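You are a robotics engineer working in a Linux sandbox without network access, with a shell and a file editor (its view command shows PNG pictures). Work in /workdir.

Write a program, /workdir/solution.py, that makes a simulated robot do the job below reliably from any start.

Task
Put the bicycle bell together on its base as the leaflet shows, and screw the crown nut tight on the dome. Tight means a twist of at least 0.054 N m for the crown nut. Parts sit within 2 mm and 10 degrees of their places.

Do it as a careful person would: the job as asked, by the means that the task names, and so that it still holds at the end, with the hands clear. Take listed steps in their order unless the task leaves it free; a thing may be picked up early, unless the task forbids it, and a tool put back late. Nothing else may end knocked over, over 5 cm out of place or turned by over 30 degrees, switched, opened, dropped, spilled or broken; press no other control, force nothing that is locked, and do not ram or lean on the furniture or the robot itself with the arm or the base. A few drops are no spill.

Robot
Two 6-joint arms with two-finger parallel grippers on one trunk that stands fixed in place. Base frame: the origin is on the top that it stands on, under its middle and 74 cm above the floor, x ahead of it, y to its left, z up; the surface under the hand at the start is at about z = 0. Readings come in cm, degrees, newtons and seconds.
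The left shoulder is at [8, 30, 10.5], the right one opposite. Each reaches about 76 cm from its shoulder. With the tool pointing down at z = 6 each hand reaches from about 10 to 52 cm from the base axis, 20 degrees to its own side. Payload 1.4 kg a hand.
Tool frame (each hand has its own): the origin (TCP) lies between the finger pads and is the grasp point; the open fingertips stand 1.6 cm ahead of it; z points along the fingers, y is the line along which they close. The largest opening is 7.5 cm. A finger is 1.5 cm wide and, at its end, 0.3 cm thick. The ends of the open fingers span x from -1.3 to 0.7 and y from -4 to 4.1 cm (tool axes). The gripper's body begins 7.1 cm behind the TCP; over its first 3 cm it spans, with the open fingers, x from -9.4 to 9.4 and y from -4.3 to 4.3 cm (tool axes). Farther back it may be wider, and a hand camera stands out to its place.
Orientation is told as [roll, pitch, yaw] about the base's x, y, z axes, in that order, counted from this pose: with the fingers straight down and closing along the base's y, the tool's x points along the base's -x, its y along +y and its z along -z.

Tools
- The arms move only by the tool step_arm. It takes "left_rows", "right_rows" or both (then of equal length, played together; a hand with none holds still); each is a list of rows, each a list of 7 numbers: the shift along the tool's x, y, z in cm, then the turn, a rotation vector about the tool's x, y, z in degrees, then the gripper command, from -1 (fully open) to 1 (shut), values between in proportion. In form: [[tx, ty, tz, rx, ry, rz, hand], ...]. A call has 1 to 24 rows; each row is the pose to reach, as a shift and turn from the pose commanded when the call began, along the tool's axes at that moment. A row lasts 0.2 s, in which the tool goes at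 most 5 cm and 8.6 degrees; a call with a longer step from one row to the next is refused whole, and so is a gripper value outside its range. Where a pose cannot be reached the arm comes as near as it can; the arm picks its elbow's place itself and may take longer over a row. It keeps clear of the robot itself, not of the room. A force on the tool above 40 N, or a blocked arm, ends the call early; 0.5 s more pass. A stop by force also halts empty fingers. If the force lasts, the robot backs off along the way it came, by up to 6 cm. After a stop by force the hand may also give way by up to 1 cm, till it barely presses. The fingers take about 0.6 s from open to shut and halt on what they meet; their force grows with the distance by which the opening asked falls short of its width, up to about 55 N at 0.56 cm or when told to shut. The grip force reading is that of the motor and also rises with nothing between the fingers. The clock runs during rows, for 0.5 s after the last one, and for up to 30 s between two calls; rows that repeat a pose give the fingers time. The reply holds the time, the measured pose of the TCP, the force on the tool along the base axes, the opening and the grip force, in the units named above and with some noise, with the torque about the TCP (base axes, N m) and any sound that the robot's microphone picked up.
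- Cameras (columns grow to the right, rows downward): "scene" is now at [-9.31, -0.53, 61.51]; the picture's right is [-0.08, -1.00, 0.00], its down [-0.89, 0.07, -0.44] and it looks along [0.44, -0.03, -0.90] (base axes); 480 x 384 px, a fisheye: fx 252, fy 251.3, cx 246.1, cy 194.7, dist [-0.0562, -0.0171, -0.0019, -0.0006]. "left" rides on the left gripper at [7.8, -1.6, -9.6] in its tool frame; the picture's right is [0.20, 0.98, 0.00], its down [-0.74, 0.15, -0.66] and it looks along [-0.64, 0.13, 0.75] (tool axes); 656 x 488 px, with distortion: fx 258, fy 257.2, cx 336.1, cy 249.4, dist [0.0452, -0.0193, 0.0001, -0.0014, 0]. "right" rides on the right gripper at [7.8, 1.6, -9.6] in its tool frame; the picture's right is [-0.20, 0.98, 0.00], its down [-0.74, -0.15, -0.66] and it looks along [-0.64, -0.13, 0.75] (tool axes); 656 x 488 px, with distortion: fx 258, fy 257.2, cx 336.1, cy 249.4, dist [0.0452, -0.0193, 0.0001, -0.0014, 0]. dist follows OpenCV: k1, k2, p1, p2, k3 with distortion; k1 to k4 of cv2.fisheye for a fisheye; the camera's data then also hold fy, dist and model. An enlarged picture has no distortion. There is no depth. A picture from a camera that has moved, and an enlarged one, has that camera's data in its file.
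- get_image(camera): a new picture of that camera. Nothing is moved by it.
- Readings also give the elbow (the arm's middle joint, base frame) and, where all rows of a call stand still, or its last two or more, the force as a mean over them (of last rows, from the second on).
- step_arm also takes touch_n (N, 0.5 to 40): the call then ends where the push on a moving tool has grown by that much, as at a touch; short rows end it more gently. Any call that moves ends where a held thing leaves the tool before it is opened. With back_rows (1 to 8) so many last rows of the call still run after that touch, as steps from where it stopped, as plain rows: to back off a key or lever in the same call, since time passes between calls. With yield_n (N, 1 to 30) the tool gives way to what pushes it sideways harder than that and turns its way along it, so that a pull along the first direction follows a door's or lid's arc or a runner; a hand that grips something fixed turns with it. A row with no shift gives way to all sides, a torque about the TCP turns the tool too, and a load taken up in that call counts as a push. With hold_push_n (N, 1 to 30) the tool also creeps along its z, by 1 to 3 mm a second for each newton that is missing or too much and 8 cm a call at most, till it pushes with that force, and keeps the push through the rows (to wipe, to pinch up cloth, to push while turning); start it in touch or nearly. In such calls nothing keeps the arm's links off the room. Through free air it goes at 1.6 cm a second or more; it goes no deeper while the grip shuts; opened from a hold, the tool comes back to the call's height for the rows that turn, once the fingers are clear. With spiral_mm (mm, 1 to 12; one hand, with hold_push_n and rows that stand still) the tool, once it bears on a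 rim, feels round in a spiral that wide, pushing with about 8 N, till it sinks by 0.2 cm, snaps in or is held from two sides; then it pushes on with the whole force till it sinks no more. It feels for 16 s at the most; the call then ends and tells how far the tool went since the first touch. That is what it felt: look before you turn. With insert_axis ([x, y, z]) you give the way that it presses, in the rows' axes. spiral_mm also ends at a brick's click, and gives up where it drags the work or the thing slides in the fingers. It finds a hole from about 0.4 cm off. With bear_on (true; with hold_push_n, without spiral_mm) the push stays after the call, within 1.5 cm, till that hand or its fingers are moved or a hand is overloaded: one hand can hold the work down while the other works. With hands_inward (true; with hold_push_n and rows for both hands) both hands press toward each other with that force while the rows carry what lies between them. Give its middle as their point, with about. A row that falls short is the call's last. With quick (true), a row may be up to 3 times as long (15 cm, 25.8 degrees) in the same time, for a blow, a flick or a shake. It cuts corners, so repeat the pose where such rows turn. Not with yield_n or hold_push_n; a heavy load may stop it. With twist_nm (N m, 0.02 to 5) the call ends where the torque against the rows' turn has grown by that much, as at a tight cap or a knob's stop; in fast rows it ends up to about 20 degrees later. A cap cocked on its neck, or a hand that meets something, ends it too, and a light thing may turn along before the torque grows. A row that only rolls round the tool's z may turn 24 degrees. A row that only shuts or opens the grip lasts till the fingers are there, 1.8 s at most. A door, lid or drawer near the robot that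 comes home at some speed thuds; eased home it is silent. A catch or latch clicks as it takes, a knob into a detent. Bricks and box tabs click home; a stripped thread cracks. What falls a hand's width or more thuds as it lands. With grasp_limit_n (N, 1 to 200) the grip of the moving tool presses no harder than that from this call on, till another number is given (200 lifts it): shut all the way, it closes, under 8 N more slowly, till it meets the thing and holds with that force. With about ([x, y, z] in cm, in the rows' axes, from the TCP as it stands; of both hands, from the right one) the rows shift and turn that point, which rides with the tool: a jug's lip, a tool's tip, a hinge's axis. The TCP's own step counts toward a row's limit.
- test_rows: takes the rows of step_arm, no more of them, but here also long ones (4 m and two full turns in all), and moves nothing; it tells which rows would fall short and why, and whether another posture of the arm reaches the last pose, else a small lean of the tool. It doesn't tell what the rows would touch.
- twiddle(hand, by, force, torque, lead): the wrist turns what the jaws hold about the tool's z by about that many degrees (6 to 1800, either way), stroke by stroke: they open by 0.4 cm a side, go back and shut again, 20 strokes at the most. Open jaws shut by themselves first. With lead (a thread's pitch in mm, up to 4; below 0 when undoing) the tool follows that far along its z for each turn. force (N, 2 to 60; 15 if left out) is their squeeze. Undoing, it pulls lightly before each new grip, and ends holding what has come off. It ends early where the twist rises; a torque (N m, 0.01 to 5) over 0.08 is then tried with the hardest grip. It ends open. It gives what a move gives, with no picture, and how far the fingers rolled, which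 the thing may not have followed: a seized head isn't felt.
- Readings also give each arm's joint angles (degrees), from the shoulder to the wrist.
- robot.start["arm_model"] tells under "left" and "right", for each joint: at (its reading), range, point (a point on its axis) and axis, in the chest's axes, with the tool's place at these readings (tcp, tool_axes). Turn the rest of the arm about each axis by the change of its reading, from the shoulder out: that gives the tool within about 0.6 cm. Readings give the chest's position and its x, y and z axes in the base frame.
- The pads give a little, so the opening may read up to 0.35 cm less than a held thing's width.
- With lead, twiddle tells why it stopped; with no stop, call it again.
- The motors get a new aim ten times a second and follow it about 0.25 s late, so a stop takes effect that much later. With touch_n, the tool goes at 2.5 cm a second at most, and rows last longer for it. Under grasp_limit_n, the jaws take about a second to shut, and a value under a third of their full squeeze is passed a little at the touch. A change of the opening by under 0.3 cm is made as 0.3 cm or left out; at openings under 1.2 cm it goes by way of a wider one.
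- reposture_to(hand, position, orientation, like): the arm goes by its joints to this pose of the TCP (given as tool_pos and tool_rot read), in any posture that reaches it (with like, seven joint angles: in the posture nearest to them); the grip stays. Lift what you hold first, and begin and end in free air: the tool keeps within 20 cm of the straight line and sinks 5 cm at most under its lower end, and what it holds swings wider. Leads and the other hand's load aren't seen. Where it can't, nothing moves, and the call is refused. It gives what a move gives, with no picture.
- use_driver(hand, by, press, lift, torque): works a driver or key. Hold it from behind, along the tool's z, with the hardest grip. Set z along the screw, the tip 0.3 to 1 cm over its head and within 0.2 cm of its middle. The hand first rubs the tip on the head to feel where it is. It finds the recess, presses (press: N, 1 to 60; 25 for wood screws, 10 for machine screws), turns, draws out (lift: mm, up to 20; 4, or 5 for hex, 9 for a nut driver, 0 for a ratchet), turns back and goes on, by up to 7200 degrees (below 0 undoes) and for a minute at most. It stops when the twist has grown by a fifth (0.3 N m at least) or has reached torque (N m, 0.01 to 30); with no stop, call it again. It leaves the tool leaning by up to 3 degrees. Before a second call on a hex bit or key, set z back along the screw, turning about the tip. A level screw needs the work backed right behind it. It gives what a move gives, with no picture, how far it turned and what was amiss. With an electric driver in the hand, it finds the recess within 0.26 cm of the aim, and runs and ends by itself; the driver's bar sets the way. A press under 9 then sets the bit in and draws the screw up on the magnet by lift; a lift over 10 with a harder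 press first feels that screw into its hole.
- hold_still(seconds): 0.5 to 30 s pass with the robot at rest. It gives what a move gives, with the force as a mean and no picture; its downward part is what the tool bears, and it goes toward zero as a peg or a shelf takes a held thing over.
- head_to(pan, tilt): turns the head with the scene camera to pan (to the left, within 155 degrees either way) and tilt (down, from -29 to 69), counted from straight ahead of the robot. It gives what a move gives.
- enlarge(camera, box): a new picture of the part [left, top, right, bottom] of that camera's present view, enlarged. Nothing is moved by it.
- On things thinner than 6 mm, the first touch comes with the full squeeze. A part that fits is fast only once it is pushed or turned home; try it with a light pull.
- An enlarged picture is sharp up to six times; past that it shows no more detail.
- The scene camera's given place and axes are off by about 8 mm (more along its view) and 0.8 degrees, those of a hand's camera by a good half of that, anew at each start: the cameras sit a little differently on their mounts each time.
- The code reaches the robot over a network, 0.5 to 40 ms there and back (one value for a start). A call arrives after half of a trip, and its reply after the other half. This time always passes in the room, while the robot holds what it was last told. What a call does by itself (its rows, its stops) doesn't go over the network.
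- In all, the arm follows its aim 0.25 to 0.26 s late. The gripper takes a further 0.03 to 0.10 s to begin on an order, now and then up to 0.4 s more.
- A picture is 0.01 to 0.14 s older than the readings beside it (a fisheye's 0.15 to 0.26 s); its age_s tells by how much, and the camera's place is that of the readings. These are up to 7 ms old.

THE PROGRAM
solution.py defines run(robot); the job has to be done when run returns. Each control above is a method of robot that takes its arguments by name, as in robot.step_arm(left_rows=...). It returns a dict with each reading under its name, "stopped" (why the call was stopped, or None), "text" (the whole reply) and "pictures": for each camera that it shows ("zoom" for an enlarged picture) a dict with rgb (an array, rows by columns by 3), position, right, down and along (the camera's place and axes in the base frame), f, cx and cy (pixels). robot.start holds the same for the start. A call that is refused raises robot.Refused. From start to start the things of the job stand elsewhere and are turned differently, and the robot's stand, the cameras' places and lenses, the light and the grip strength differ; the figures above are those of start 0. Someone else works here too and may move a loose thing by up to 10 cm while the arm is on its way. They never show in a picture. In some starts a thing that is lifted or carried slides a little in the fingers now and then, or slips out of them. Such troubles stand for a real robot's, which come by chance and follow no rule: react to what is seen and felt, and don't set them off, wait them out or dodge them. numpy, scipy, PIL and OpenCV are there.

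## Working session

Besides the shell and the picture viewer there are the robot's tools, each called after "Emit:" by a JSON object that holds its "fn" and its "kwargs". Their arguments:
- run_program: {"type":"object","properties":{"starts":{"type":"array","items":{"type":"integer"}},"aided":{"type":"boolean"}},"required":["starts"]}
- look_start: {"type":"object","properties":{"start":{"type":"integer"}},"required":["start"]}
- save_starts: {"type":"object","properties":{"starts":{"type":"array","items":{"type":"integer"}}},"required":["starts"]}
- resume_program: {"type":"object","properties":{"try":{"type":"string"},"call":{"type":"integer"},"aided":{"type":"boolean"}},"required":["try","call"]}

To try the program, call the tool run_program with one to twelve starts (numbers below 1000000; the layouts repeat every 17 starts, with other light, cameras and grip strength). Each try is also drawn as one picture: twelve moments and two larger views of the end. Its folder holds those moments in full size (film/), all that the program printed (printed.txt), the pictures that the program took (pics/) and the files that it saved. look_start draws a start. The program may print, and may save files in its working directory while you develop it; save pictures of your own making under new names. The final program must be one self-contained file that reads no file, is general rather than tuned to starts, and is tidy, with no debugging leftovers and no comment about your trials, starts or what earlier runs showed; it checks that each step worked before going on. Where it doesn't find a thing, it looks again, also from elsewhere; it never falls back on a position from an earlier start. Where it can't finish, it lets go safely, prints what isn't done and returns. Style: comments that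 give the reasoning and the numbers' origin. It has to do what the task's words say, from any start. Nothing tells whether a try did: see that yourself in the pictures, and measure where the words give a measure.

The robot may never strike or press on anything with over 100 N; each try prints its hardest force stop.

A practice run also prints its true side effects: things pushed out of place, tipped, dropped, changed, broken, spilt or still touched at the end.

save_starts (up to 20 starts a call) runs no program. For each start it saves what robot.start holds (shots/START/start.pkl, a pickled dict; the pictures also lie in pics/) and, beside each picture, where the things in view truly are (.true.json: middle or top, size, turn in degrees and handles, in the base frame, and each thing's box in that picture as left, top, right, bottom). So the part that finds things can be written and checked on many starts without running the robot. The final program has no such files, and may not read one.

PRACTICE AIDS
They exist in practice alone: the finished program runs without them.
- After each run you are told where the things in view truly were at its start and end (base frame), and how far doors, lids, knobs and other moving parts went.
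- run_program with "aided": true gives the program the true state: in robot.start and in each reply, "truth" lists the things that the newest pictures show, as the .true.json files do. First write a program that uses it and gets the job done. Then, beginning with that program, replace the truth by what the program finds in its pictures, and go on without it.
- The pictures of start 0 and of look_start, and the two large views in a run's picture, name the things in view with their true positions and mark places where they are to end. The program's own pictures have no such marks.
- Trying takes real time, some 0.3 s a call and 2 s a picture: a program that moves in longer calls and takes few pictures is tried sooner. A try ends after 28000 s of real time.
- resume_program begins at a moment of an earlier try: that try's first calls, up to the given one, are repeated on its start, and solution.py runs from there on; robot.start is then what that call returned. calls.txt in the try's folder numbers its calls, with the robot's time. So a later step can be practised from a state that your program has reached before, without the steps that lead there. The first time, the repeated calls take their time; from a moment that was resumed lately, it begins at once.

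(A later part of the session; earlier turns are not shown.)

View /workdir/pics/m.png

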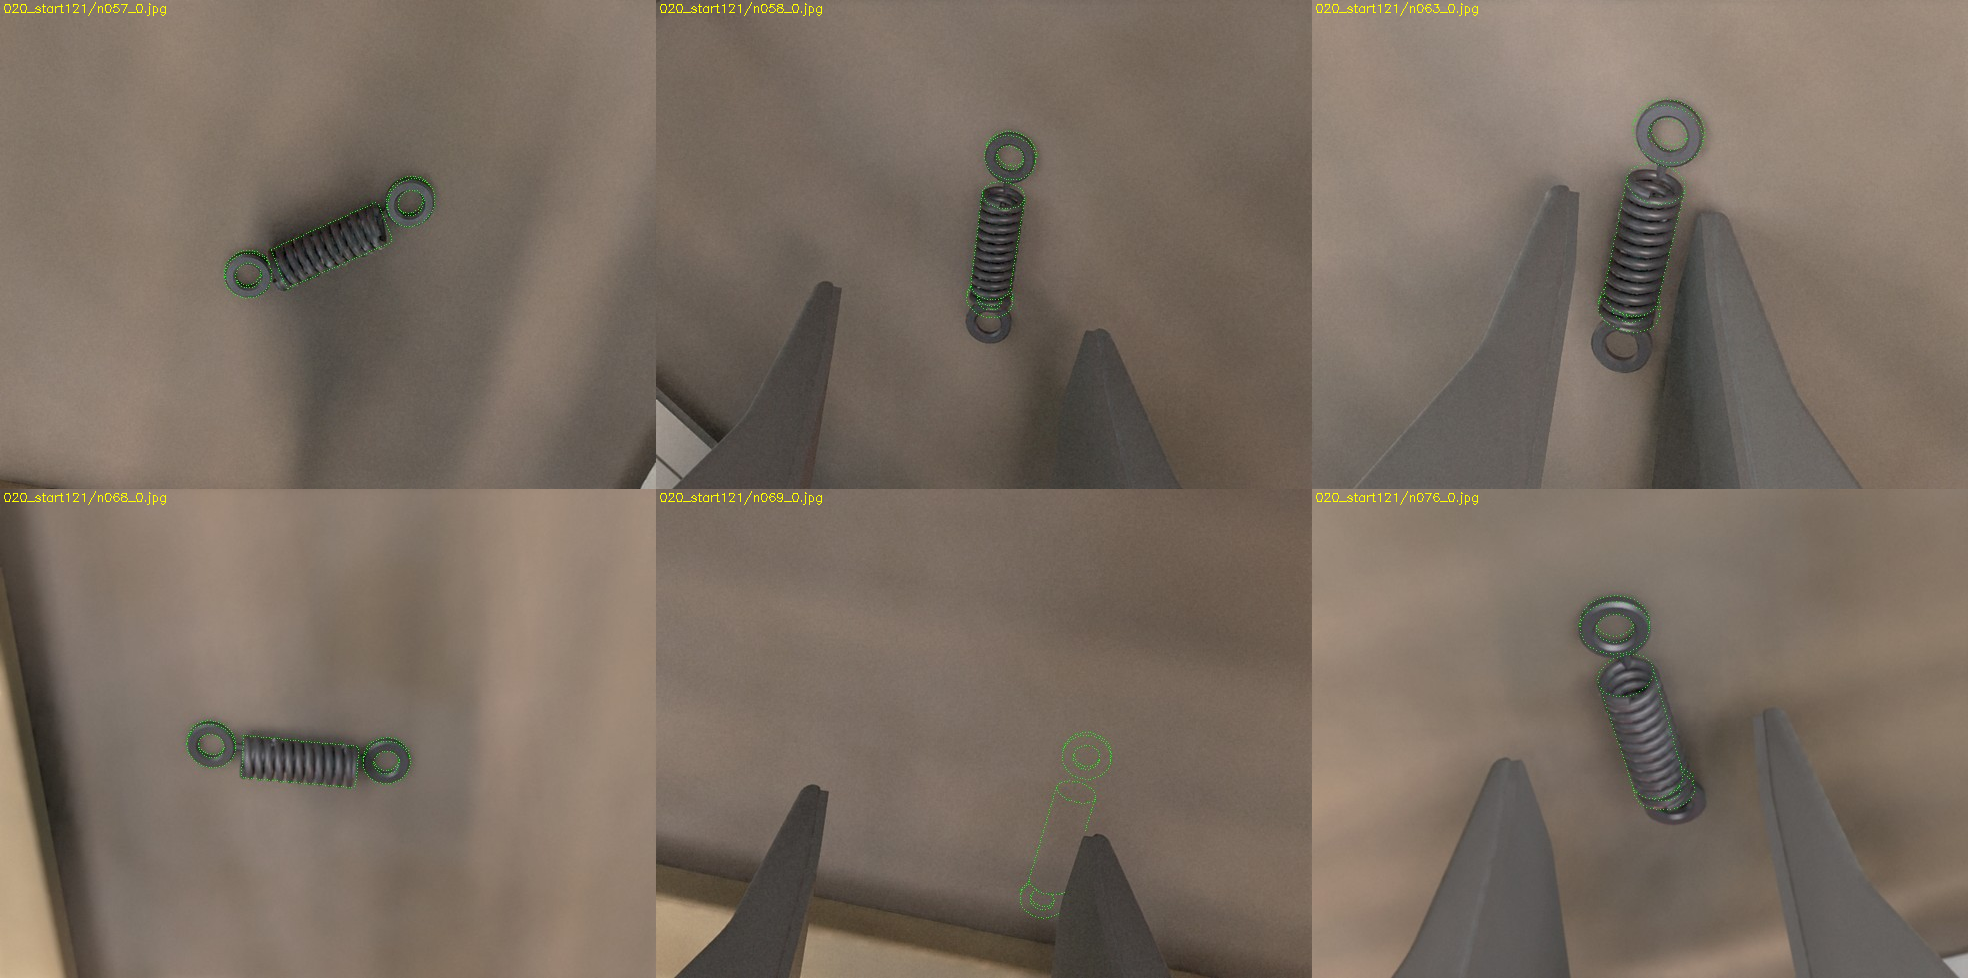

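```bash
cd /workdir && ls && wc -l src/*.py && cat dev/build.sh && cat src/10_geom.py src/20_shapes.py
```

```text
__pycache__
dev
fk
fk_0.txt
fk_10.txt
fk_11.txt
fk_13.txt
fk_14.txt
fk_16.txt
fk_4.txt
fk_8.txt
mont.py
pics
runs
shots
solution.py
src
start0
   224 src/10_geom.py
   121 src/20_shapes.py
    89 src/25_parts.py
   271 src/30_vision.py
    99 src/35_find.py
   219 src/40_arm.py
   134 src/50_room.py
   159 src/55_plan.py
   427 src/58_place.py
   393 src/60_job.py
  2136 total
#!/bin/bash
# dev/build.sh extra... : solution.py = src + extras
cd /workdir; cat src/*.py > solution.py; for f in "$@"; do echo >> solution.py; cat dev/$f.py >> solution.py; done; python3 -m py_compile solution.py && wc -l solution.py
from functools import partial
from itertools import product

import cv2
import numpy as np
from scipy.ndimage import maximum_filter
from scipy.spatial import ConvexHull, cKDTree
from scipy.spatial.transform import Rotation

# ----------------------------------------------------------------------------------------------
# Poses. Lengths are in cm and angles in degrees; a pose is a 4 x 4 matrix.
# ----------------------------------------------------------------------------------------------

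UP = np.array([0.0, 0.0, 1.0])
FINGERS_DOWN = np.diag([-1.0, 1.0, -1.0])  # the tool's axes at roll = pitch = yaw = 0
inv = np.linalg.inv
norm = np.linalg.norm


def unit(v):
    return v / np.maximum(norm(v, axis=-1, keepdims=True), 1e-12)


def rotmat(vector):
    return cv2.Rodrigues(np.radians(np.array(vector, float)))[0]


def rotvec(matrix):
    return Rotation.from_matrix(matrix[:3, :3]).as_rotvec(degrees=True)


def pose(place=(0, 0, 0), turn=(0, 0, 0)):
    """A pose from a place and either a rotation vector or a rotation matrix."""
    T = np.eye(4)
    T[:3, :3] = turn if np.ndim(turn) == 2 else rotmat(turn)
    T[:3, 3] = place
    return T


def level(x, y, z, yaw=0.0):
    return pose((x, y, z), (0, 0, yaw))


def apply(T, points):
    return np.asarray(points, float) @ T[:3, :3].T + T[:3, 3]


def shifted(T, shift):
    return pose(shift) @ T


def turned(T, pivot, turn):
    """The pose turned about a point; both the point and the turn are in its own axes."""
    return T @ pose(pivot, turn) @ pose(-np.asarray(pivot))


def swung(T, pivot, turn):
    """The same, with the point and the turn in the room's axes."""
    return pose(pivot, turn) @ pose(-np.asarray(pivot)) @ T


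def offset(A, B):
    """The shift and turn that take pose A to pose B, in A's axes."""
    D = inv(A) @ B
    return np.r_[D[:3, 3], rotvec(D)]


def yaw_of(T):
    return np.degrees(np.arctan2(T[..., 1, 0] - T[..., 0, 1], T[..., 0, 0] + T[..., 1, 1]))


def bearing(vector):
    return np.degrees(np.arctan2(vector[1], vector[0]))


def tilt_of(T):
    return np.degrees(np.arccos(np.clip(T[2, 2], -1, 1)))


def angle_between(a, b):
    return np.degrees(np.arccos(np.clip((unit(a) * unit(b)).sum(-1), -1, 1)))


def turn_between(a, b):
    """The shortest turn, as a rotation vector, that takes direction a to direction b."""
    axis = np.cross(a, b)
    return angle_between(a, b) * unit(axis if norm(axis) > 1e-6 else np.cross(a, (0.0, 1.0, 0.0)))


def wrap(angle, period=360.0):
    return (angle + period / 2) % period - period / 2


def hand_pose(place, yaw=0.0, pitch=0.0, roll=0.0):
    """A pose of the tool; at pitch below 0 the fingers point away from the camera's side."""
    return pose(place, Rotation.from_euler("xyz", (roll, pitch, yaw), degrees=True).as_matrix() @ FINGERS_DOWN)


def thinned(points, spacing):
    """One point from each cube of that size: the highest."""
    points = points[np.argsort(-points[:, 2])]
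    cubes = np.floor(points / spacing).astype(np.int64) @ np.array([1, 1 << 20, 1 << 40])
    return points[np.unique(cubes, return_index=True)[1]]


# ----------------------------------------------------------------------------------------------
# Solids: meshes that know which of their edges show in a picture.
# ----------------------------------------------------------------------------------------------

class Solid:
    """Triangles, which hide what lies behind them, and edges with the normals of their two faces."""

    FIELDS = ("triangles", "ends", "normals", "sharp")

    def __init__(self, triangles, ends, normals, sharp):
        self.triangles, self.ends, self.normals, self.sharp = triangles, ends, normals, sharp

    def __add__(self, other):
        return Solid(*(np.concatenate([getattr(self, k), getattr(other, k)]) for k in self.FIELDS))

    def at(self, T):
        return Solid(apply(T, self.triangles), apply(T, self.ends), self.normals @ T[:3, :3].T, self.sharp)

    def middle(self):
        return (self.triangles.min((0, 1)) + self.triangles.max((0, 1))) / 2

    def size(self):
        return np.ptp(self.triangles, axis=(0, 1)).max()

    def dots(self, spacing):
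        """Points all over the surface, about that far apart."""
        sides = norm(self.triangles - np.roll(self.triangles, 1, 1), axis=2).max(1)
        splits, dots = np.ceil(sides / spacing + 1e-6).astype(int), []
        for n in np.unique(splits):
            shares = np.array([(i, j, n - i - j) for i in range(n + 1) for j in range(n + 1 - i)]) / n
            dots.append((shares @ self.triangles[splits == n]).reshape(-1, 3))
        return thinned(np.concatenate(dots), spacing)

    def mute(self):
        """The same solid as a mere screen, whose own edges aren't looked for."""
        return Solid(self.triangles, self.ends[:0], self.normals[:0], self.sharp[:0])


def loft(rings, hollow=False, crease=33.0):
    """A skin over rings of points (anticlockwise, from the bottom up); capped unless it closes on itself.

    Faces that meet at more than `crease` degrees make a sharp edge; other edges show only as outline.
    """
    rings = np.array(rings, float)
    if hollow:
        rings = np.concatenate([rings, rings[:1]])
    else:
        middles = np.broadcast_to(rings.mean(1, keepdims=True), rings.shape)
        rings = np.concatenate([middles[:1], rings, middles[-1:]])
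    beside = np.roll(rings, -1, 1)
    a, b, c, d = rings[:-1], beside[:-1], beside[1:], rings[1:]
    faces = unit(np.cross(c - a, d - b))
    triangles = np.concatenate([np.stack(t, 2).reshape(-1, 3, 3) for t in ((a, b, c), (a, c, d))])
    ends = np.concatenate([np.stack(e, 2).reshape(-1, 2, 3) for e in ((a, b), (a, d))])
    normals = np.concatenate([np.stack([faces, np.roll(faces, 1, k)], 2).reshape(-1, 2, 3) for k in (0, 1)])
    bend = (normals[:, 0] * normals[:, 1]).sum(1)
    keep = (norm(ends[:, 0] - ends[:, 1], axis=1) > 1e-6) & (bend < 1 - 1e-9)
    return Solid(triangles, ends[keep], normals[keep], bend[keep] < np.cos(np.radians(crease)))


def circle(radius, centre=(0, 0), n=24, span=None):
    t = np.radians(np.linspace(*span, n) if span else np.arange(n) * 360.0 / n)
    return np.c_[np.cos(t), np.sin(t)] * radius + centre


def at_height(outline, z):
    return np.c_[outline, np.full(len(outline), z)]


def prism(outline, bottom, top):
    return loft([at_height(outline, bottom), at_height(outline, top)])


def lathe(profile, centre=(0, 0), n=24, **how):
    """A turned solid; the profile lists (radius, height)."""
    return loft([at_height(circle(r, centre, n), z) for r, z in profile], **how)


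def pin(centre, radius, bottom, top, chamfer):
    return lathe([(radius, bottom), (radius, top - chamfer), (radius - chamfer, top)], centre, 20)


def capsule(start, end, radius):
    """The outline of a bar with round ends whose centres lie on the x axis."""
    return np.r_[circle(radius, (end, 0), 11, (-90, 90)), circle(radius, (start, 0), 11, (90, 270))]


def block(low, high):
    return prism(np.array([low[:2], (high[0], low[1]), high[:2], (low[0], high[1])]), low[2], high[2])


def tube(start, end, radius):
    return lathe([(radius, 0), (radius, norm(end - start))], n=8).at(pose(start, turn_between(UP, end - start)))


def rounded_box(low, high, radius):
    rings = []
    for slope in (-90, -60, -30, -0.01, 0.01, 30, 60, 90):
        r = max(radius * np.cos(np.radians(slope)), 1e-3)
        z = (high[2] - radius if slope > 0 else low[2] + radius) + radius * np.sin(np.radians(slope))
        x0, y0, x1, y1 = low[0] + radius, low[1] + radius, high[0] - radius, high[1] - radius
        corners = enumerate([(x1, y1), (x0, y1), (x0, y0), (x1, y0)])
        rings.append(at_height(np.concatenate([circle(r, c, 4, (90 * k, 90 * k + 90)) for k, c in corners]), z))
    return loft(rings, crease=60.0)


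def marking(outline, z, side=1.0):
    """A closed line on a level face, such as a hole's rim; side -1 puts it on an underside."""
    points = at_height(outline, z)
    normals = np.broadcast_to(UP * side, (len(points), 2, 3))
    ends = np.stack([points, np.roll(points, -1, 0)], 1)
    return Solid(np.zeros((0, 3, 3)), ends, normals, np.ones(len(points), bool))


def cog(count, root, tip, foot, crest, phase=0.0, pitch=None):
    """The outline of `count` teeth, `foot` wide at the root radius and `crest` wide at the tip radius."""
    tooth = np.array([(root, -foot / 2), (tip, -crest / 2), (tip, crest / 2), (root, foot / 2)])
    angles = phase + (pitch or 360.0 / count) * np.arange(count)
    return np.concatenate([tooth @ rotmat((0, 0, a))[:2, :2].T for a in angles])


# ----------------------------------------------------------------------------------------------
# The bell. Sizes were measured from close-ups of the parts. The base's frame has its origin where
# the post meets the cup's floor, x away from the lever's gap and z up; a part's frame has its origin
# on its underside.
# ----------------------------------------------------------------------------------------------

LEVER_PIN, GEAR_PIN, SPRING_PIN = np.array([(-1.3, 0.0), (0.3, -1.38), (1.3, 1.4)])
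LEVER_HOOK = np.array([0.1, 1.0])  # the lever's own pin for the spring, from its hub
SPRING_EYE, LINK_EYE, RING_PIN, ROTOR_DECK = 1.266, 1.0565, 1.6, 1.3  # holes and pins from their part's middle
PIN_TOP, HOOK_TOP, SHOULDER, POST_TOP = 0.94, 0.75, 2.35, 3.2
DOME_SEAT, NUT_SEAT, THREAD_TOP = 0.5, 2.62, 3.11  # heights of undersides; the last is the nut's where it meets the thread
BOARD_TOP, TABLE_TOP = -6.3, -7.2
BOARD_HALF, PLINTH = np.array([10.0, 16.5]), np.array([3.8, 4.8, -3.6])  # the plinth's half sizes and its top
PEGS = [(-6.2, -8.5, 0.4, 0.8), (-6.2, -13.5, 0.4, 0.8), (-2.05, 8.5, 0.25, 0.8), (0.05, 8.5, 0.25, 0.8),
        (-1.0, 13.5, 0.35, 0.6), (6.5, 13.5, 0.35, 0.8), (4.7, 13.5, 0.3, 0.8), (4.3, 8.0, 0.25, 1.1),
        (6.9, 8.0, 0.25, 1.1), (-6.2, 11.0, 0.45, 1.1)]  # x, y, radius, height

# Sections of a finger: z in the tool's axes, x of its slanting back, and how far its inner and outer
# faces lie outside half the opening. Its front is straight, at x = FRONT.
FINGER = np.array([(-7.1, -8.1, 0.4, 3.2), (-3.0, -4.65, 0.2, 1.53), (-1.1, -2.97, 0.074, 0.761),
                   (1.45, -0.76, 0.0, 0.318), (1.6, -0.44, 0.0, 0.263)])
FRONT, TIP = 0.57, 1.6


def base_solid():
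    arc = (-148.0, 158.0)  # the rim leaves a gap for the lever
    section = ((2.575, -0.2), (2.575, 0.35), (2.7, 0.35), (2.7, -0.2))
    solid = loft(np.stack([at_height(circle(r, n=42, span=arc), z) for r, z in section], 1))
    solid += prism(np.r_[circle(2.575, n=42, span=arc), circle(2.7, n=8, span=(arc[1], arc[0] + 360))], -0.2, 0)
    solid += lathe([(0.25, 0), (0.25, SHOULDER)], n=20) + pin((0, 0), 0.195, SHOULDER, POST_TOP, 0.07)
    solid += pin(LEVER_PIN, 0.18, 0, PIN_TOP, 0.07) + pin(GEAR_PIN, 0.18, 0, PIN_TOP, 0.07)
    solid += lathe([(0.3, 0), (0.3, 0.255)], SPRING_PIN, 20) + pin(SPRING_PIN, 0.125, 0.255, HOOK_TOP, 0.055)
    solid += rounded_box((*-PLINTH[:2], -6.17), PLINTH, 0.2)
    for y in (-3.6, 3.6):
        solid += rounded_box((-1.4, y - 0.6, -4.0), (1.4, y + 0.6, -0.6), 0.2)
    bar = lathe([(0.99, -5.6), (1.11, -5.48), (1.11, 5.48), (0.99, 5.6)], n=32)
    return solid + bar.at(pose((0, 0, -2.0), (90, 0, 0)))


def lever_solid():
    t = 0.256
    solid = block((-2.3, -0.404, 0), (-0.1, 0.404, t)) + marking(circle(0.195), 0, -1)
    solid += rounded_box((-3.1, -0.7, 0), (-2.19, 0.7, 1.0), 0.2) + lathe([(0.556, 0), (0.556, t + 0.001)])
    solid += lathe([(0.195, t), (0.397, t), (0.397, 0.563), (0.195, 0.563)], hollow=True)
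    solid += prism(capsule(0, norm(LEVER_HOOK), 0.303), 0, t).at(level(0, 0, 0, bearing(LEVER_HOOK)))
    solid += pin(LEVER_HOOK, 0.125, t, HOOK_TOP, 0.055)
    return solid + prism(np.r_[[(0, 0)], cog(5, 1.58, 1.7, 0.15, 0.06, -57.3, 7.6)[1:-1]], 0, t)


def spring_solid():
    solid = lathe([(0.288, -0.811), (0.288, 0.811)], n=16).at(pose((0, 0, 0.287), (0, 90, 0)))
    for x in (-SPRING_EYE, SPRING_EYE):
        solid += lathe([(0.186, 0), (0.344, 0), (0.344, 0.087), (0.186, 0.087)], (x, 0), hollow=True)
    return solid


def gear_solid():
    wheel = prism(cog(26, 0.858, 0.98, 0.132, 0.061), 0.28, 0.6) + marking(circle(0.198), 0.6)
    return wheel + lathe([(0.5, 0), (0.5, 0.28)]).mute() + marking(circle(0.198), 0, -1)


def link_solid():
    solid = prism(capsule(-LINK_EYE, LINK_EYE, 0.384), 0, 0.325)
    for x in (-LINK_EYE, LINK_EYE):
        solid += marking(circle(0.198, (x, 0)), 0.325) + marking(circle(0.198, (x, 0)), 0, -1)
    return solid


def rotor_solid():
    solid = prism(capsule(-RING_PIN, RING_PIN, 0.554), 0.995, ROTOR_DECK) + marking(circle(0.267), ROTOR_DECK)
    for x in (-RING_PIN, RING_PIN):
        solid += pin((x, 0), 0.165, ROTOR_DECK, 1.896, 0.074)
    return solid + lathe([(0.5, 0), (0.5, 0.995)]).mute() + marking(circle(0.267), 0, -1)


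def ring_solid():
    profile = [(0.296, 0), (0.608, 0), (0.65, 0.042), (0.65, 0.315), (0.608, 0.357), (0.296, 0.357),
               (0.243, 0.304), (0.243, 0.053)]
    return lathe(profile, n=32, hollow=True)


def dome_solid():
    slope = np.radians(np.linspace(0, 86, 12))
    cap = zip(2.9 * np.cos(slope) ** 0.604, 0.88 + 1.257 * np.sin(slope) ** 1.03)
    return lathe([(2.9, 0), *cap], n=40) + marking(circle(0.221), 2.139)


def nut_solid():
    return lathe([(0.67, 0), (0.71, 0.04), (0.71, 0.937), (0.647, 1.0)], n=32) + marking(circle(0.2), 0, -1)


def board_solid():
    """The board in the base's frame, with the pegs on which the kit's parts are laid out."""
    solid = block((*-BOARD_HALF, TABLE_TOP), (*BOARD_HALF, BOARD_TOP))
    for x, y, radius, top in PEGS:
        solid += lathe([(radius, BOARD_TOP), (radius, BOARD_TOP + top)], (x, y), 10).mute()
    return solid


def fingers(width, reach=-3.0):
    """Both fingers in the tool's axes. Only edges that come nearer the tips than `reach` are known closely."""
    solids = []
    for side in (1, -1):
        rings = [(np.array([(FRONT, width / 2 + inner, z), (FRONT, width / 2 + outer, z), (back, width / 2 + outer, z),
                            (back, width / 2 + inner, z)]) * (1, side, 1))[::side] for z, back, inner, outer in FINGER]
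        finger = loft(rings, crease=100.0)
        known = finger.ends[:, :, 2].max(1) > reach
        solids.append(Solid(finger.triangles, finger.ends[known], finger.normals[known], finger.sharp[known]))
    return solids[0] + solids[1]


BASE, BOARD = base_solid(), board_solid()
# The leaflet is an A3 sheet that leans back by 30 degrees; its frame has its origin below its lower edge.
LEAFLET = block((0, -21, -0.1), (30, 21, 0)).at(pose((0, 0, 0.4), (0, -60, 0)))
# The mast of the head stands on the origin; its foot is a disc of 5 cm radius.
MAST = lathe([(5.5, 0), (5.5, 1.5), (3.0, 1.5), (3.0, 30)]).mute()
# The gripper's body with its camera, in the tool's axes: the given size, and 1.2 cm more to the sides.
BODY_LOW, BODY_HIGH = np.array([-9.4, -5.5, -15.0]), np.array([10.0, 5.5, -7.1])
ARM_RADIUS = 5.0
```

```bash
cd /workdir && cat src/25_parts.py src/30_vision.py
```

```text
# Colours, as bounds on log(red / green), log(blue / green) and the log of the brightness over that of
# the surroundings. The board's wood has these values; the table's are about (0.2, -0.2).
WOOD = (0.235, -0.36)
RED, BLUE = [(0.55, -9, -9), (9, 9, 9)], [(-9, 0.08, -9), (-0.06, 9, 9)]
BRASS, CREAM = [(-0.1, -9, -9), (0.55, -0.48, 9)], [(-0.08, -0.27, 0.15), (0.2, 0.08, 9)]
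BLACK, GREY = [(-0.15, -0.3, -9), (0.24, 0.2, -0.2)], [(-0.2, -0.13, -9), (0.14, 0.3, 0.05)]
CHROME = [(-9, -0.15, -0.2), (0.11, 9, 9)]
TAKE_PLAY, RELEASE_PLAY = 0.7, 0.4  # how much wider than a part the fingers are before and after holding it


class Part:
    """A part, the ways it can lie, and the ways to hold it and to put it in.

    spins: how many turns about its z leave it looking the same; two_faced: so does turning it over.
    holds: (point between the pads, yaw of the hand, width, rolls of the hand) in the part's frame.
    depths: how far the fingertips may pass that point, the best one first.
    holes: where its holes lie. rise: how far above its seat it meets the pins' tops.
    drop: how far above its seat it is let go, so that the fingertips stay off what lies below.
    """

    def __init__(self, name, solid, colour, spins, holds, depths, holes, rise, drop, two_faced=False):
        self.name, self.solid, self.colour, self.rise, self.drop = name, solid, colour, rise, drop
        self.middle, self.size, self.round, self.two_faced = solid.middle(), solid.size(), spins > 2, two_faced
        self.holes = at_height(np.array(holes, float), 0.0)
        self.spins = np.array([level(0, 0, 0, 360.0 * k / spins) for k in range(spins)])
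        self.dots = solid.dots(0.1 if self.size < 5 else 0.25)
        self.girth = 0.85 * np.sqrt(np.ptp(self.dots, axis=0)[:2].prod())
        grips, hull = [], thinned(self.dots, 0.2)
        for rank, (point, yaw, width, rolls) in enumerate(holds):
            for roll, depth, pitch in product(rolls, depths, range(-180, 180, 5)):
                # The flat end of a finger has its middle 0.06 from the TCP.
                grip = hand_pose(point, yaw, pitch, roll) @ pose((-0.06, 0, depth - TIP))
                if hand_gap(apply(inv(grip), hull), width + 0.4, width + TAKE_PLAY).min() > 0:
                    grips.append((grip, width, 0.1 * rank + 0.02 * abs(roll) + 2.0 * (depths[0] - depth)))
        self.grips, self.widths, self.flaws = map(np.array, zip(*grips))
        # It can rest on those faces of its hull that its centre lies over.
        planes = ConvexHull(np.unique(solid.triangles.reshape(-1, 3), axis=0) - self.dots.mean(0)).equations
        planes = planes[np.argsort(-planes[:, 3])]
        stable = np.array([(planes[:, :3] @ (-p[3] * p[:3]) + planes[:, 3]).max() < 1e-4 for p in planes])
        self.rests = self.unlike([UP, *-planes[stable, :3]])

    def unlike(self, ups):
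        """Of directions in the part's frame, those that differ by over 25 degrees from all before them."""
        kept = []
        for up in ups:
            alike = self.spins[:, :3, :3] @ up
            if (up[2] > -0.1 or not self.two_faced) and all(angle_between(alike, other).min() > 25 for other in kept):
                kept.append(unit(up))
        return kept

    def lying(self, up, yaws=None):
        """Its poses with that direction of its own up, its middle over the origin and its lowest point at z = 0."""
        T = pose(turn=turn_between(up, UP)) @ pose(-self.middle)
        if yaws is None:
            period = 360.0 / len(self.spins) if abs(up[2]) > 0.99 else 360.0
            yaws = np.arange(0, period, min(10.0, period / 3))
        return np.array([level(0, 0, -apply(T, self.dots)[:, 2].min(), yaw) @ T for yaw in yaws])

    def like(self, T, other):
        """The pose that looks the same as T and is turned the least from the other one."""
        if self.round:
            return T @ level(0, 0, 0, yaw_of(inv(T) @ other))
        options = T @ self.spins
        return options[np.einsum("nij,ij->n", options[:, :3, :3], other[:3, :3]).argmax()]


def kit():
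    """The parts in the leaflet's order."""
    centre, square, rolls = [(0, 0)], [0], (0, 6, -6, 11, -11)
    pad = [((-2.645, 0, z), yaw + half, width, square) for z, yaw, width in ((0.5, 0, 1.4), (0.7, 90, 0.91))
           for half in (0, 180)]
    coil = [((x, 0, 0.3), 0, 0.58, rolls) for x in (0, 0.3, -0.3, 0.6, -0.6)]
    return [
        Part("thumb lever", lever_solid(), RED, 1, pad, (0.38, 0.2), centre, PIN_TOP, 0.08),
        Part("lever spring", spring_solid(), BLACK, 2, coil + [((0, 0, 0.1), 90, 3.22, square)], (0.18, 0.12),
             [(-SPRING_EYE, 0), (SPRING_EYE, 0)], HOOK_TOP - 0.255, 0.08),
        Part("double gear", gear_solid(), CREAM, 26, [((0, 0, 0.45), 0, 1.8, square)], (0.2, 0.12), centre, PIN_TOP, 0.12),
        Part("keeper link", link_solid(), BLUE, 2,
             [((0, 0, 0.16), 90, 2.88, square)] + [((x, 0, 0.16), 0, 0.77, square) for x in (0.9, -0.9)], (0.2, 0.12),
             [(-LINK_EYE, 0), (LINK_EYE, 0)], PIN_TOP - 0.6, 0.12, two_faced=True),
        Part("rotor arm", rotor_solid(), GREY, 2, [((0, 0, 1.15), 0, 1.11, square), ((0, 0, 1.15), 90, 4.31, square)],
             (0.3, 0.15), centre, POST_TOP, 0.2),
        *[Part(name, ring_solid(), BRASS, 24, [((0, 0, 0.18), 0, 1.3, square)], (0.22, 0.12), centre, 0.6, 0.15,
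               two_faced=True) for name in ("first striker ring", "second striker ring")],
        Part("bell dome", dome_solid(), CHROME, 24, [((0, 0, 0.55), 0, 5.8, square)], (0.38, 0.25), centre, 0.9, 0.1),
        Part("crown nut", nut_solid(), BRASS, 24, [((0, 0, 0.55), 0, 1.42, square)], (0.38, 0.25), centre,
             POST_TOP - NUT_SEAT, THREAD_TOP - NUT_SEAT),
    ]


# ----------------------------------------------------------------------------------------------
# Pictures, and fitting solids to the edges in them.
# ----------------------------------------------------------------------------------------------

def camera_pose(data):
    axes = np.stack([data["right"], data["down"], data["along"]], 1)
    return pose(data["position"], Rotation.from_matrix(axes).as_matrix())


def box_around(lens, camera, point, span):
    """The box in a camera's own, distorted view that covers `span` cm to each side of the point, or None."""
    seen = apply(inv(camera), point)
    if seen[2] < 0.3 * norm(seen):
        return None
    K = np.array([[lens["f"], 0, lens["cx"]], [0, lens.get("fy", lens["f"]), lens["cy"]], [0, 0, 1.0]])
    project = cv2.fisheye.projectPoints if lens.get("model") == "fisheye" else cv2.projectPoints
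    middle = project(seen[None, None], np.zeros(3), np.zeros(3), K, np.array(lens["dist"], float))[0].ravel()
    size = np.array(lens["rgb"].shape[1::-1])
    if (middle < 10).any() or (middle > size - 10).any():
        return None
    # Pictures are sharp up to six times, so a smaller box would show nothing more.
    half = np.clip(span * lens["f"] / seen[2] * size / size[1], size / 12, size / 2)
    middle = np.clip(middle, half, size - half)
    return [int(v) for v in np.r_[middle - half, middle + half]]


class Picture:
    """An enlarged picture, which has no distortion; `camera` is the best guess of its camera's pose."""

    def __init__(self, data, camera, cast=(0.0, 0.0)):
        self.rgb = np.asarray(data["rgb"], np.float32)
        self.height, self.width = self.rgb.shape[:2]
        self.f = np.array([data["f"], data.get("fy", data["f"])], float)
        self.centre = np.array([data["cx"], data["cy"]], float)
        self.camera, self.cast = camera, cast
        self.maps = {}

    def pixels(self, points):
        return self.project(apply(inv(self.camera), points))

    def ground(self, pixels, height):
        """Where the pixels' rays meet the level plane at that height."""
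        rays = self.rays(pixels) @ self.camera[:3, :3].T
        return self.camera[:3, 3] + rays * (height - self.camera[2, 3]) / np.minimum(rays[..., 2:], -1e-3)

    def project(self, points):
        return points[..., :2] / np.maximum(points[..., 2:], 1e-3) * self.f + self.centre

    def rays(self, pixels):
        flat = (np.asarray(pixels, float) - self.centre) / self.f
        return np.concatenate([flat, np.ones_like(flat[..., :1])], -1)

    def inside(self, pixels, margin=0):
        return ((pixels >= margin) & (pixels <= np.array([self.width, self.height]) - 1 - margin)).all(-1)

    def read(self, pixels, image=None):
        grid = pixels.reshape(len(pixels), -1, 2).astype(np.float32)
        image = self.rgb if image is None else image
        values = cv2.remap(image, grid, None, cv2.INTER_LINEAR, borderMode=cv2.BORDER_REPLICATE)
        return values.reshape(pixels.shape[:-1] + image.shape[2:])


def enlarged(robot, name, lens, camera, cast, point, span):
    """A new, enlarged picture around the point, or None if that is out of the camera's view."""
    box = box_around(lens, camera, point, span)
    return box and Picture(robot.enlarge(camera=name, box=box)["pictures"]["zoom"], camera, cast)


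def hidden(points, triangles, slack=0.03):
    """Which points lie behind one of the triangles, as seen from the origin."""
    normal = np.cross(triangles[:, 1] - triangles[:, 0], triangles[:, 2] - triangles[:, 0])
    reach = (normal * triangles[:, 0]).sum(1)
    facing = (reach < -1e-9) & (triangles[:, :, 2].min(1) > 0.1)
    triangles, normal, reach = triangles[facing], normal[facing], reach[facing]
    corners = (triangles[..., :2] / triangles[..., 2:]).astype(np.float32)
    flat = (points[:, :2] / points[:, 2:]).astype(np.float32)
    low, high = corners.min(1), corners.max(1)
    u, v = flat[:, :1], flat[:, 1:]
    i, j = np.nonzero((u >= low[:, 0]) & (u <= high[:, 0]) & (v >= low[:, 1]) & (v <= high[:, 1]))
    a = corners[j] - flat[i, None]
    b = np.roll(a, -1, 1)
    within = (a[..., 0] * b[..., 1] - a[..., 1] * b[..., 0] <= 0).all(1)
    i, j = i[within], j[within]
    behind = ((points[i] * normal[j]).sum(1) - reach[j]) / norm(normal[j], axis=1) < -slack / 3
    behind &= (1 - reach[j] / np.minimum((points[i] * normal[j]).sum(1), -1e-12)) * points[i, 2] > slack
    result = np.zeros(len(points), bool)
    result[i[behind]] = True
    return result


def in_sight(camera, points, screens):
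    """Which points, given in the room's axes, the screens leave open to a camera with that pose."""
    return ~hidden(apply(inv(camera), points), apply(inv(camera), screens.triangles))


def visible_edges(picture, solid, T, screens=None, count=400):
    """About `count` points on the edges that show: their edge, share along it, place, and normal in the picture."""
    view = inv(picture.camera)
    T = view @ T
    ends = apply(T, solid.ends)
    facing = np.einsum("ekj,ej->ek", solid.normals @ T[:3, :3].T, ends.mean(1)) < 0
    shows = np.where(solid.sharp, facing.any(1), facing[:, 0] != facing[:, 1]) & (ends[:, :, 2].min(1) > 1)
    pixels = picture.project(ends)
    shows &= (pixels.max(1) > 0).all(1) & (pixels.min(1) < (picture.width, picture.height)).all(1)
    edges = np.nonzero(shows)[0]
    run = pixels[edges, 1] - pixels[edges, 0]
    length = norm(run, axis=1)
    total = np.cumsum(np.minimum(length, 2 * picture.width))
    if not len(edges) or total[-1] < 8:
        return np.zeros(0, int), np.zeros(0), np.zeros((0, 3)), np.zeros((0, 2))
    step = max(2.0, total[-1] / (1.5 * count))
    marks = np.arange(step / 2, total[-1], step)
    k = np.searchsorted(total, marks)
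    share = 1 - (total[k] - marks) / np.diff(total, prepend=0)[k]
    edges = edges[k]
    points = solid.ends[edges, 0] * (1 - share[:, None]) + solid.ends[edges, 1] * share[:, None]
    seen = apply(T, points)
    triangles = apply(T, solid.triangles)
    if screens is not None:
        triangles = np.concatenate([triangles, apply(view, screens.triangles)])
    good = picture.inside(picture.project(seen), 3) & ~hidden(seen, triangles)
    across = unit(run[k][:, ::-1] * (1, -1))
    return edges[good], share[good], points[good], across[good]


def edge_candidates(picture, pixels, across, reach, blur):
    """For each pixel, the three clearest edges within `reach` along its normal: distances and weights."""
    pad = int(3 * blur + 2)
    steps = np.arange(-reach - pad, reach + pad + 1.0)
    along = across[:, ::-1] * (1, -1)
    grid = (pixels[:, None, None] + steps[None, :, None, None] * across[:, None, None]
            + np.arange(-2.0, 2.1)[None, None, :, None] * along[:, None, None] * min(blur, 1.0))
    profile = picture.read(grid).mean(2)
    k = np.arange(-pad + 1, pad)
    bell = np.exp(-0.5 * (k / blur) ** 2)
    slope = cv2.filter2D(profile, -1, (k * bell / np.abs(k * bell).sum() * 2)[None].astype(np.float32))
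    shade = cv2.filter2D(profile, -1, (bell / bell.sum())[None].astype(np.float32)).mean(2) + 25.0
    power = norm(slope, axis=2)
    left, middle, right = power[:, pad - 1:-pad - 1], power[:, pad:-pad], power[:, pad + 1:-pad + 1]
    contrast = np.where((middle > left) & (middle >= right), middle / shade[:, pad:-pad], 0)
    place = steps[pad:-pad] + 0.5 * (left - right) / np.minimum(left - 2 * middle + right, -1e-6)
    best = np.argsort(-contrast, 1)[:, :3]
    contrast, place = np.take_along_axis(contrast, best, 1), np.take_along_axis(place, best, 1)
    # Grain makes steps of up to about 4 % of the brightness; an edge of 25 % is as sure as any.
    weight = np.clip((contrast - 0.04) / 0.21, 0, 1) * np.minimum(1, 2.5 * contrast / np.maximum(contrast[:, :1], 1e-6))
    return np.where(weight > 0, place, 1e3), weight


def match(distance, weight, moved, width):
    """Takes the likeliest candidate of each edge point; gives its distance and a weight that drops outliers."""
    gap = distance - moved[:, None]
    merit = weight / (1 + (gap / width) ** 2) ** 2
    best = merit.argmax(1)[:, None]
    return np.take_along_axis(gap, best, 1)[:, 0], np.take_along_axis(merit, best, 1)[:, 0]


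def pixel_rates(picture, T, points, across):
    """How far each edge point moves along its normal per cm of shift and degree of turn in the solid's axes."""
    T = inv(picture.camera) @ T
    seen = apply(T, points)
    pull = across * picture.f / seen[:, 2:]
    pull = np.c_[pull, -(pull * seen[:, :2]).sum(1) / seen[:, 2]] @ T[:3, :3]
    return np.c_[pull, np.radians(np.cross(points, pull))]


class Fit:
    """A fitted pose, the share of the solid's visible edges that the picture bears out, and their number."""

    def __init__(self, T, support=0.0, count=0, covariance=None):
        self.T, self.support, self.count, self.covariance, self.score = T, support, count, covariance, 0.0
        self.pictures = None


def refine(pictures, solid, T, doubt, screens=None, prior=None, reaches=(10, 5, 3), count=400):
    """Fits a pose to the pictures' edges. `doubt` says how far it may lie from `prior`, along and about the room's axes."""
    prior = T if prior is None else prior
    axes = np.kron(np.eye(2), prior[:3, :3])
    stiffness = axes.T @ np.diag(np.asarray(doubt, float) ** -2.0) @ axes
    for reach in reaches:
        views = []
        for picture in pictures:
            _, _, points, across = visible_edges(picture, solid, T, screens, count)
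            if len(points) >= 12:
                pixels = picture.pixels(apply(T, points))
                found = edge_candidates(picture, pixels, across, reach, 1.0 if reach < 6 else 1.5)
                views.append((picture, points, across, pixels, *found))
        if not views:
            return Fit(T)
        for width in np.geomspace(reach * 0.6, max(reach * 0.25, 1.0), 6):
            H, pull, borne = stiffness.copy(), stiffness @ offset(T, prior), []
            for picture, points, across, pixels, distance, weight in views:
                moved = ((picture.pixels(apply(T, points)) - pixels) * across).sum(1)
                gap, merit = match(distance, weight, moved, width)
                J = pixel_rates(picture, T, points, across)
                # Neighbouring edge points err alike, so all of them count as some 60 measurements of 0.5 px.
                W = merit * min(1.0, 60.0 / len(points)) / 0.5 ** 2
                H, pull = H + (J.T * W) @ J, pull + (J.T * W) @ gap
                borne.append(match(distance, np.sqrt(weight), moved, 2.0)[1])
            step = np.linalg.solve(H, pull)
            T = T @ pose(step[:3], step[3:])
    borne = np.concatenate(borne)
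    return Fit(T, borne.mean(), len(borne), inv(H))


def edge_maps(picture, shrink):
    """For eight directions, how clearly an edge with that normal passes each pixel of the shrunken picture."""
    if shrink not in picture.maps:
        small = cv2.resize(picture.rgb, None, fx=1 / shrink, fy=1 / shrink, interpolation=cv2.INTER_AREA)
        tones = np.log(cv2.GaussianBlur(small, (0, 0), 0.7) + 25.0)
        du, dv = (cv2.Sobel(tones, -1, *d, scale=0.25) for d in ((1, 0), (0, 1)))
        power = (du * du + dv * dv).sum(2) + 1e-9
        clear = np.clip((np.sqrt(power) - 0.04) / 0.2, 0, 1)
        maps = []
        for angle in np.arange(8) * np.pi / 8:
            share = ((du * np.cos(angle) + dv * np.sin(angle)) ** 2).sum(2) / power
            response = (clear * share ** 4).astype(np.float32)
            # Less the surroundings' mean, so that a patch full of edges doesn't match everything.
            maps.append(cv2.GaussianBlur(response, (0, 0), 0.8) - 0.7 * cv2.blur(response, (13, 13)))
        picture.maps[shrink] = maps
    return picture.maps[shrink]


def sweep(picture, solid, T, shifts, screens, shrink):
    """How well the solid's edges, moved by each of the shifts, meet the picture's; and how many edge points show."""
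    _, _, points, across = visible_edges(picture, solid, T, screens, 200)
    if len(points) < 12:
        return np.zeros(shifts.shape[:-1]), 0
    middle = apply(T, solid.middle())
    moves = (picture.pixels(middle + shifts) - picture.pixels(middle)) / shrink
    r = int(min(np.abs(moves).max(), picture.width / shrink)) + 2
    maps = [np.pad(m, r + 1) for m in edge_maps(picture, shrink)]
    cells = np.round((picture.pixels(apply(T, points)) + 0.5) / shrink - 0.5).astype(int) + 1
    bins = np.round(np.arctan2(across[:, 1], across[:, 0]) * 8 / np.pi).astype(int) % 8
    score = sum(maps[k][v:v + 2 * r + 1, u:u + 2 * r + 1] for (u, v), k in zip(cells, bins)) / len(points)
    return picture.read(moves + r, score), len(points)


def search(pictures, solid, guesses, spans, doubt, screens=None, tries=4, rough=False):
    """Fits near each guess, which may be off by up to the two or three vectors in `spans`. The best fit comes first.

    Rough guesses, 10 degrees apart, are compared with coarser pictures, and only unlike ones are followed up.
    """
    middle, starts = apply(guesses[0], solid.middle()), []
    scales = np.array([picture.f[0] / max(norm(middle - picture.camera[:3, 3]), 1.0) for picture in pictures])
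    shrinks = np.clip(scales * solid.size() / (40 if rough else 70), 1, 8 if rough else 4).astype(int)
    step = (shrinks / scales).min()
    marks = [np.linspace(-1, 1, 2 * int(norm(span) / step) + 3) for span in spans]
    shares = np.stack(np.meshgrid(*marks, indexing="ij"), -1)
    shifts = shares @ np.array(spans, float)
    for T in guesses:
        scores, counts = zip(*(sweep(p, solid, T, shifts, screens, shrink) for p, shrink in zip(pictures, shrinks)))
        score = np.average(scores, 0, np.sqrt(counts) + 1e-6) * (1 - 0.1 * (shares ** 2).sum(-1))
        peaks = score >= maximum_filter(score, 5)
        starts += [(score[peaks][k], shifted(T, shifts[peaks][k])) for k in np.argsort(-score[peaks])[:tries]]
    chosen = []
    for _, T in sorted(starts, key=lambda start: -start[0]):
        gaps = (offset(other, T) for other in chosen)
        if not rough or all(norm(gap[3:]) > 25 or norm(gap[:3]) > 0.4 * solid.size() for gap in gaps):
            chosen.append(T)
        if len(chosen) == tries:
            break
    reaches = (2 + 2 * shrinks.max(), *([7] if shrinks.max() > 4 else []), 4, 3)
    return sorted((refine(pictures, solid, T, doubt, screens, reaches=reaches, count=250) for T in chosen),
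                  key=lambda fit: -fit.support)


def flat(radius):
    """Spans for a search along the ground."""
    return np.eye(3)[:2] * radius
```

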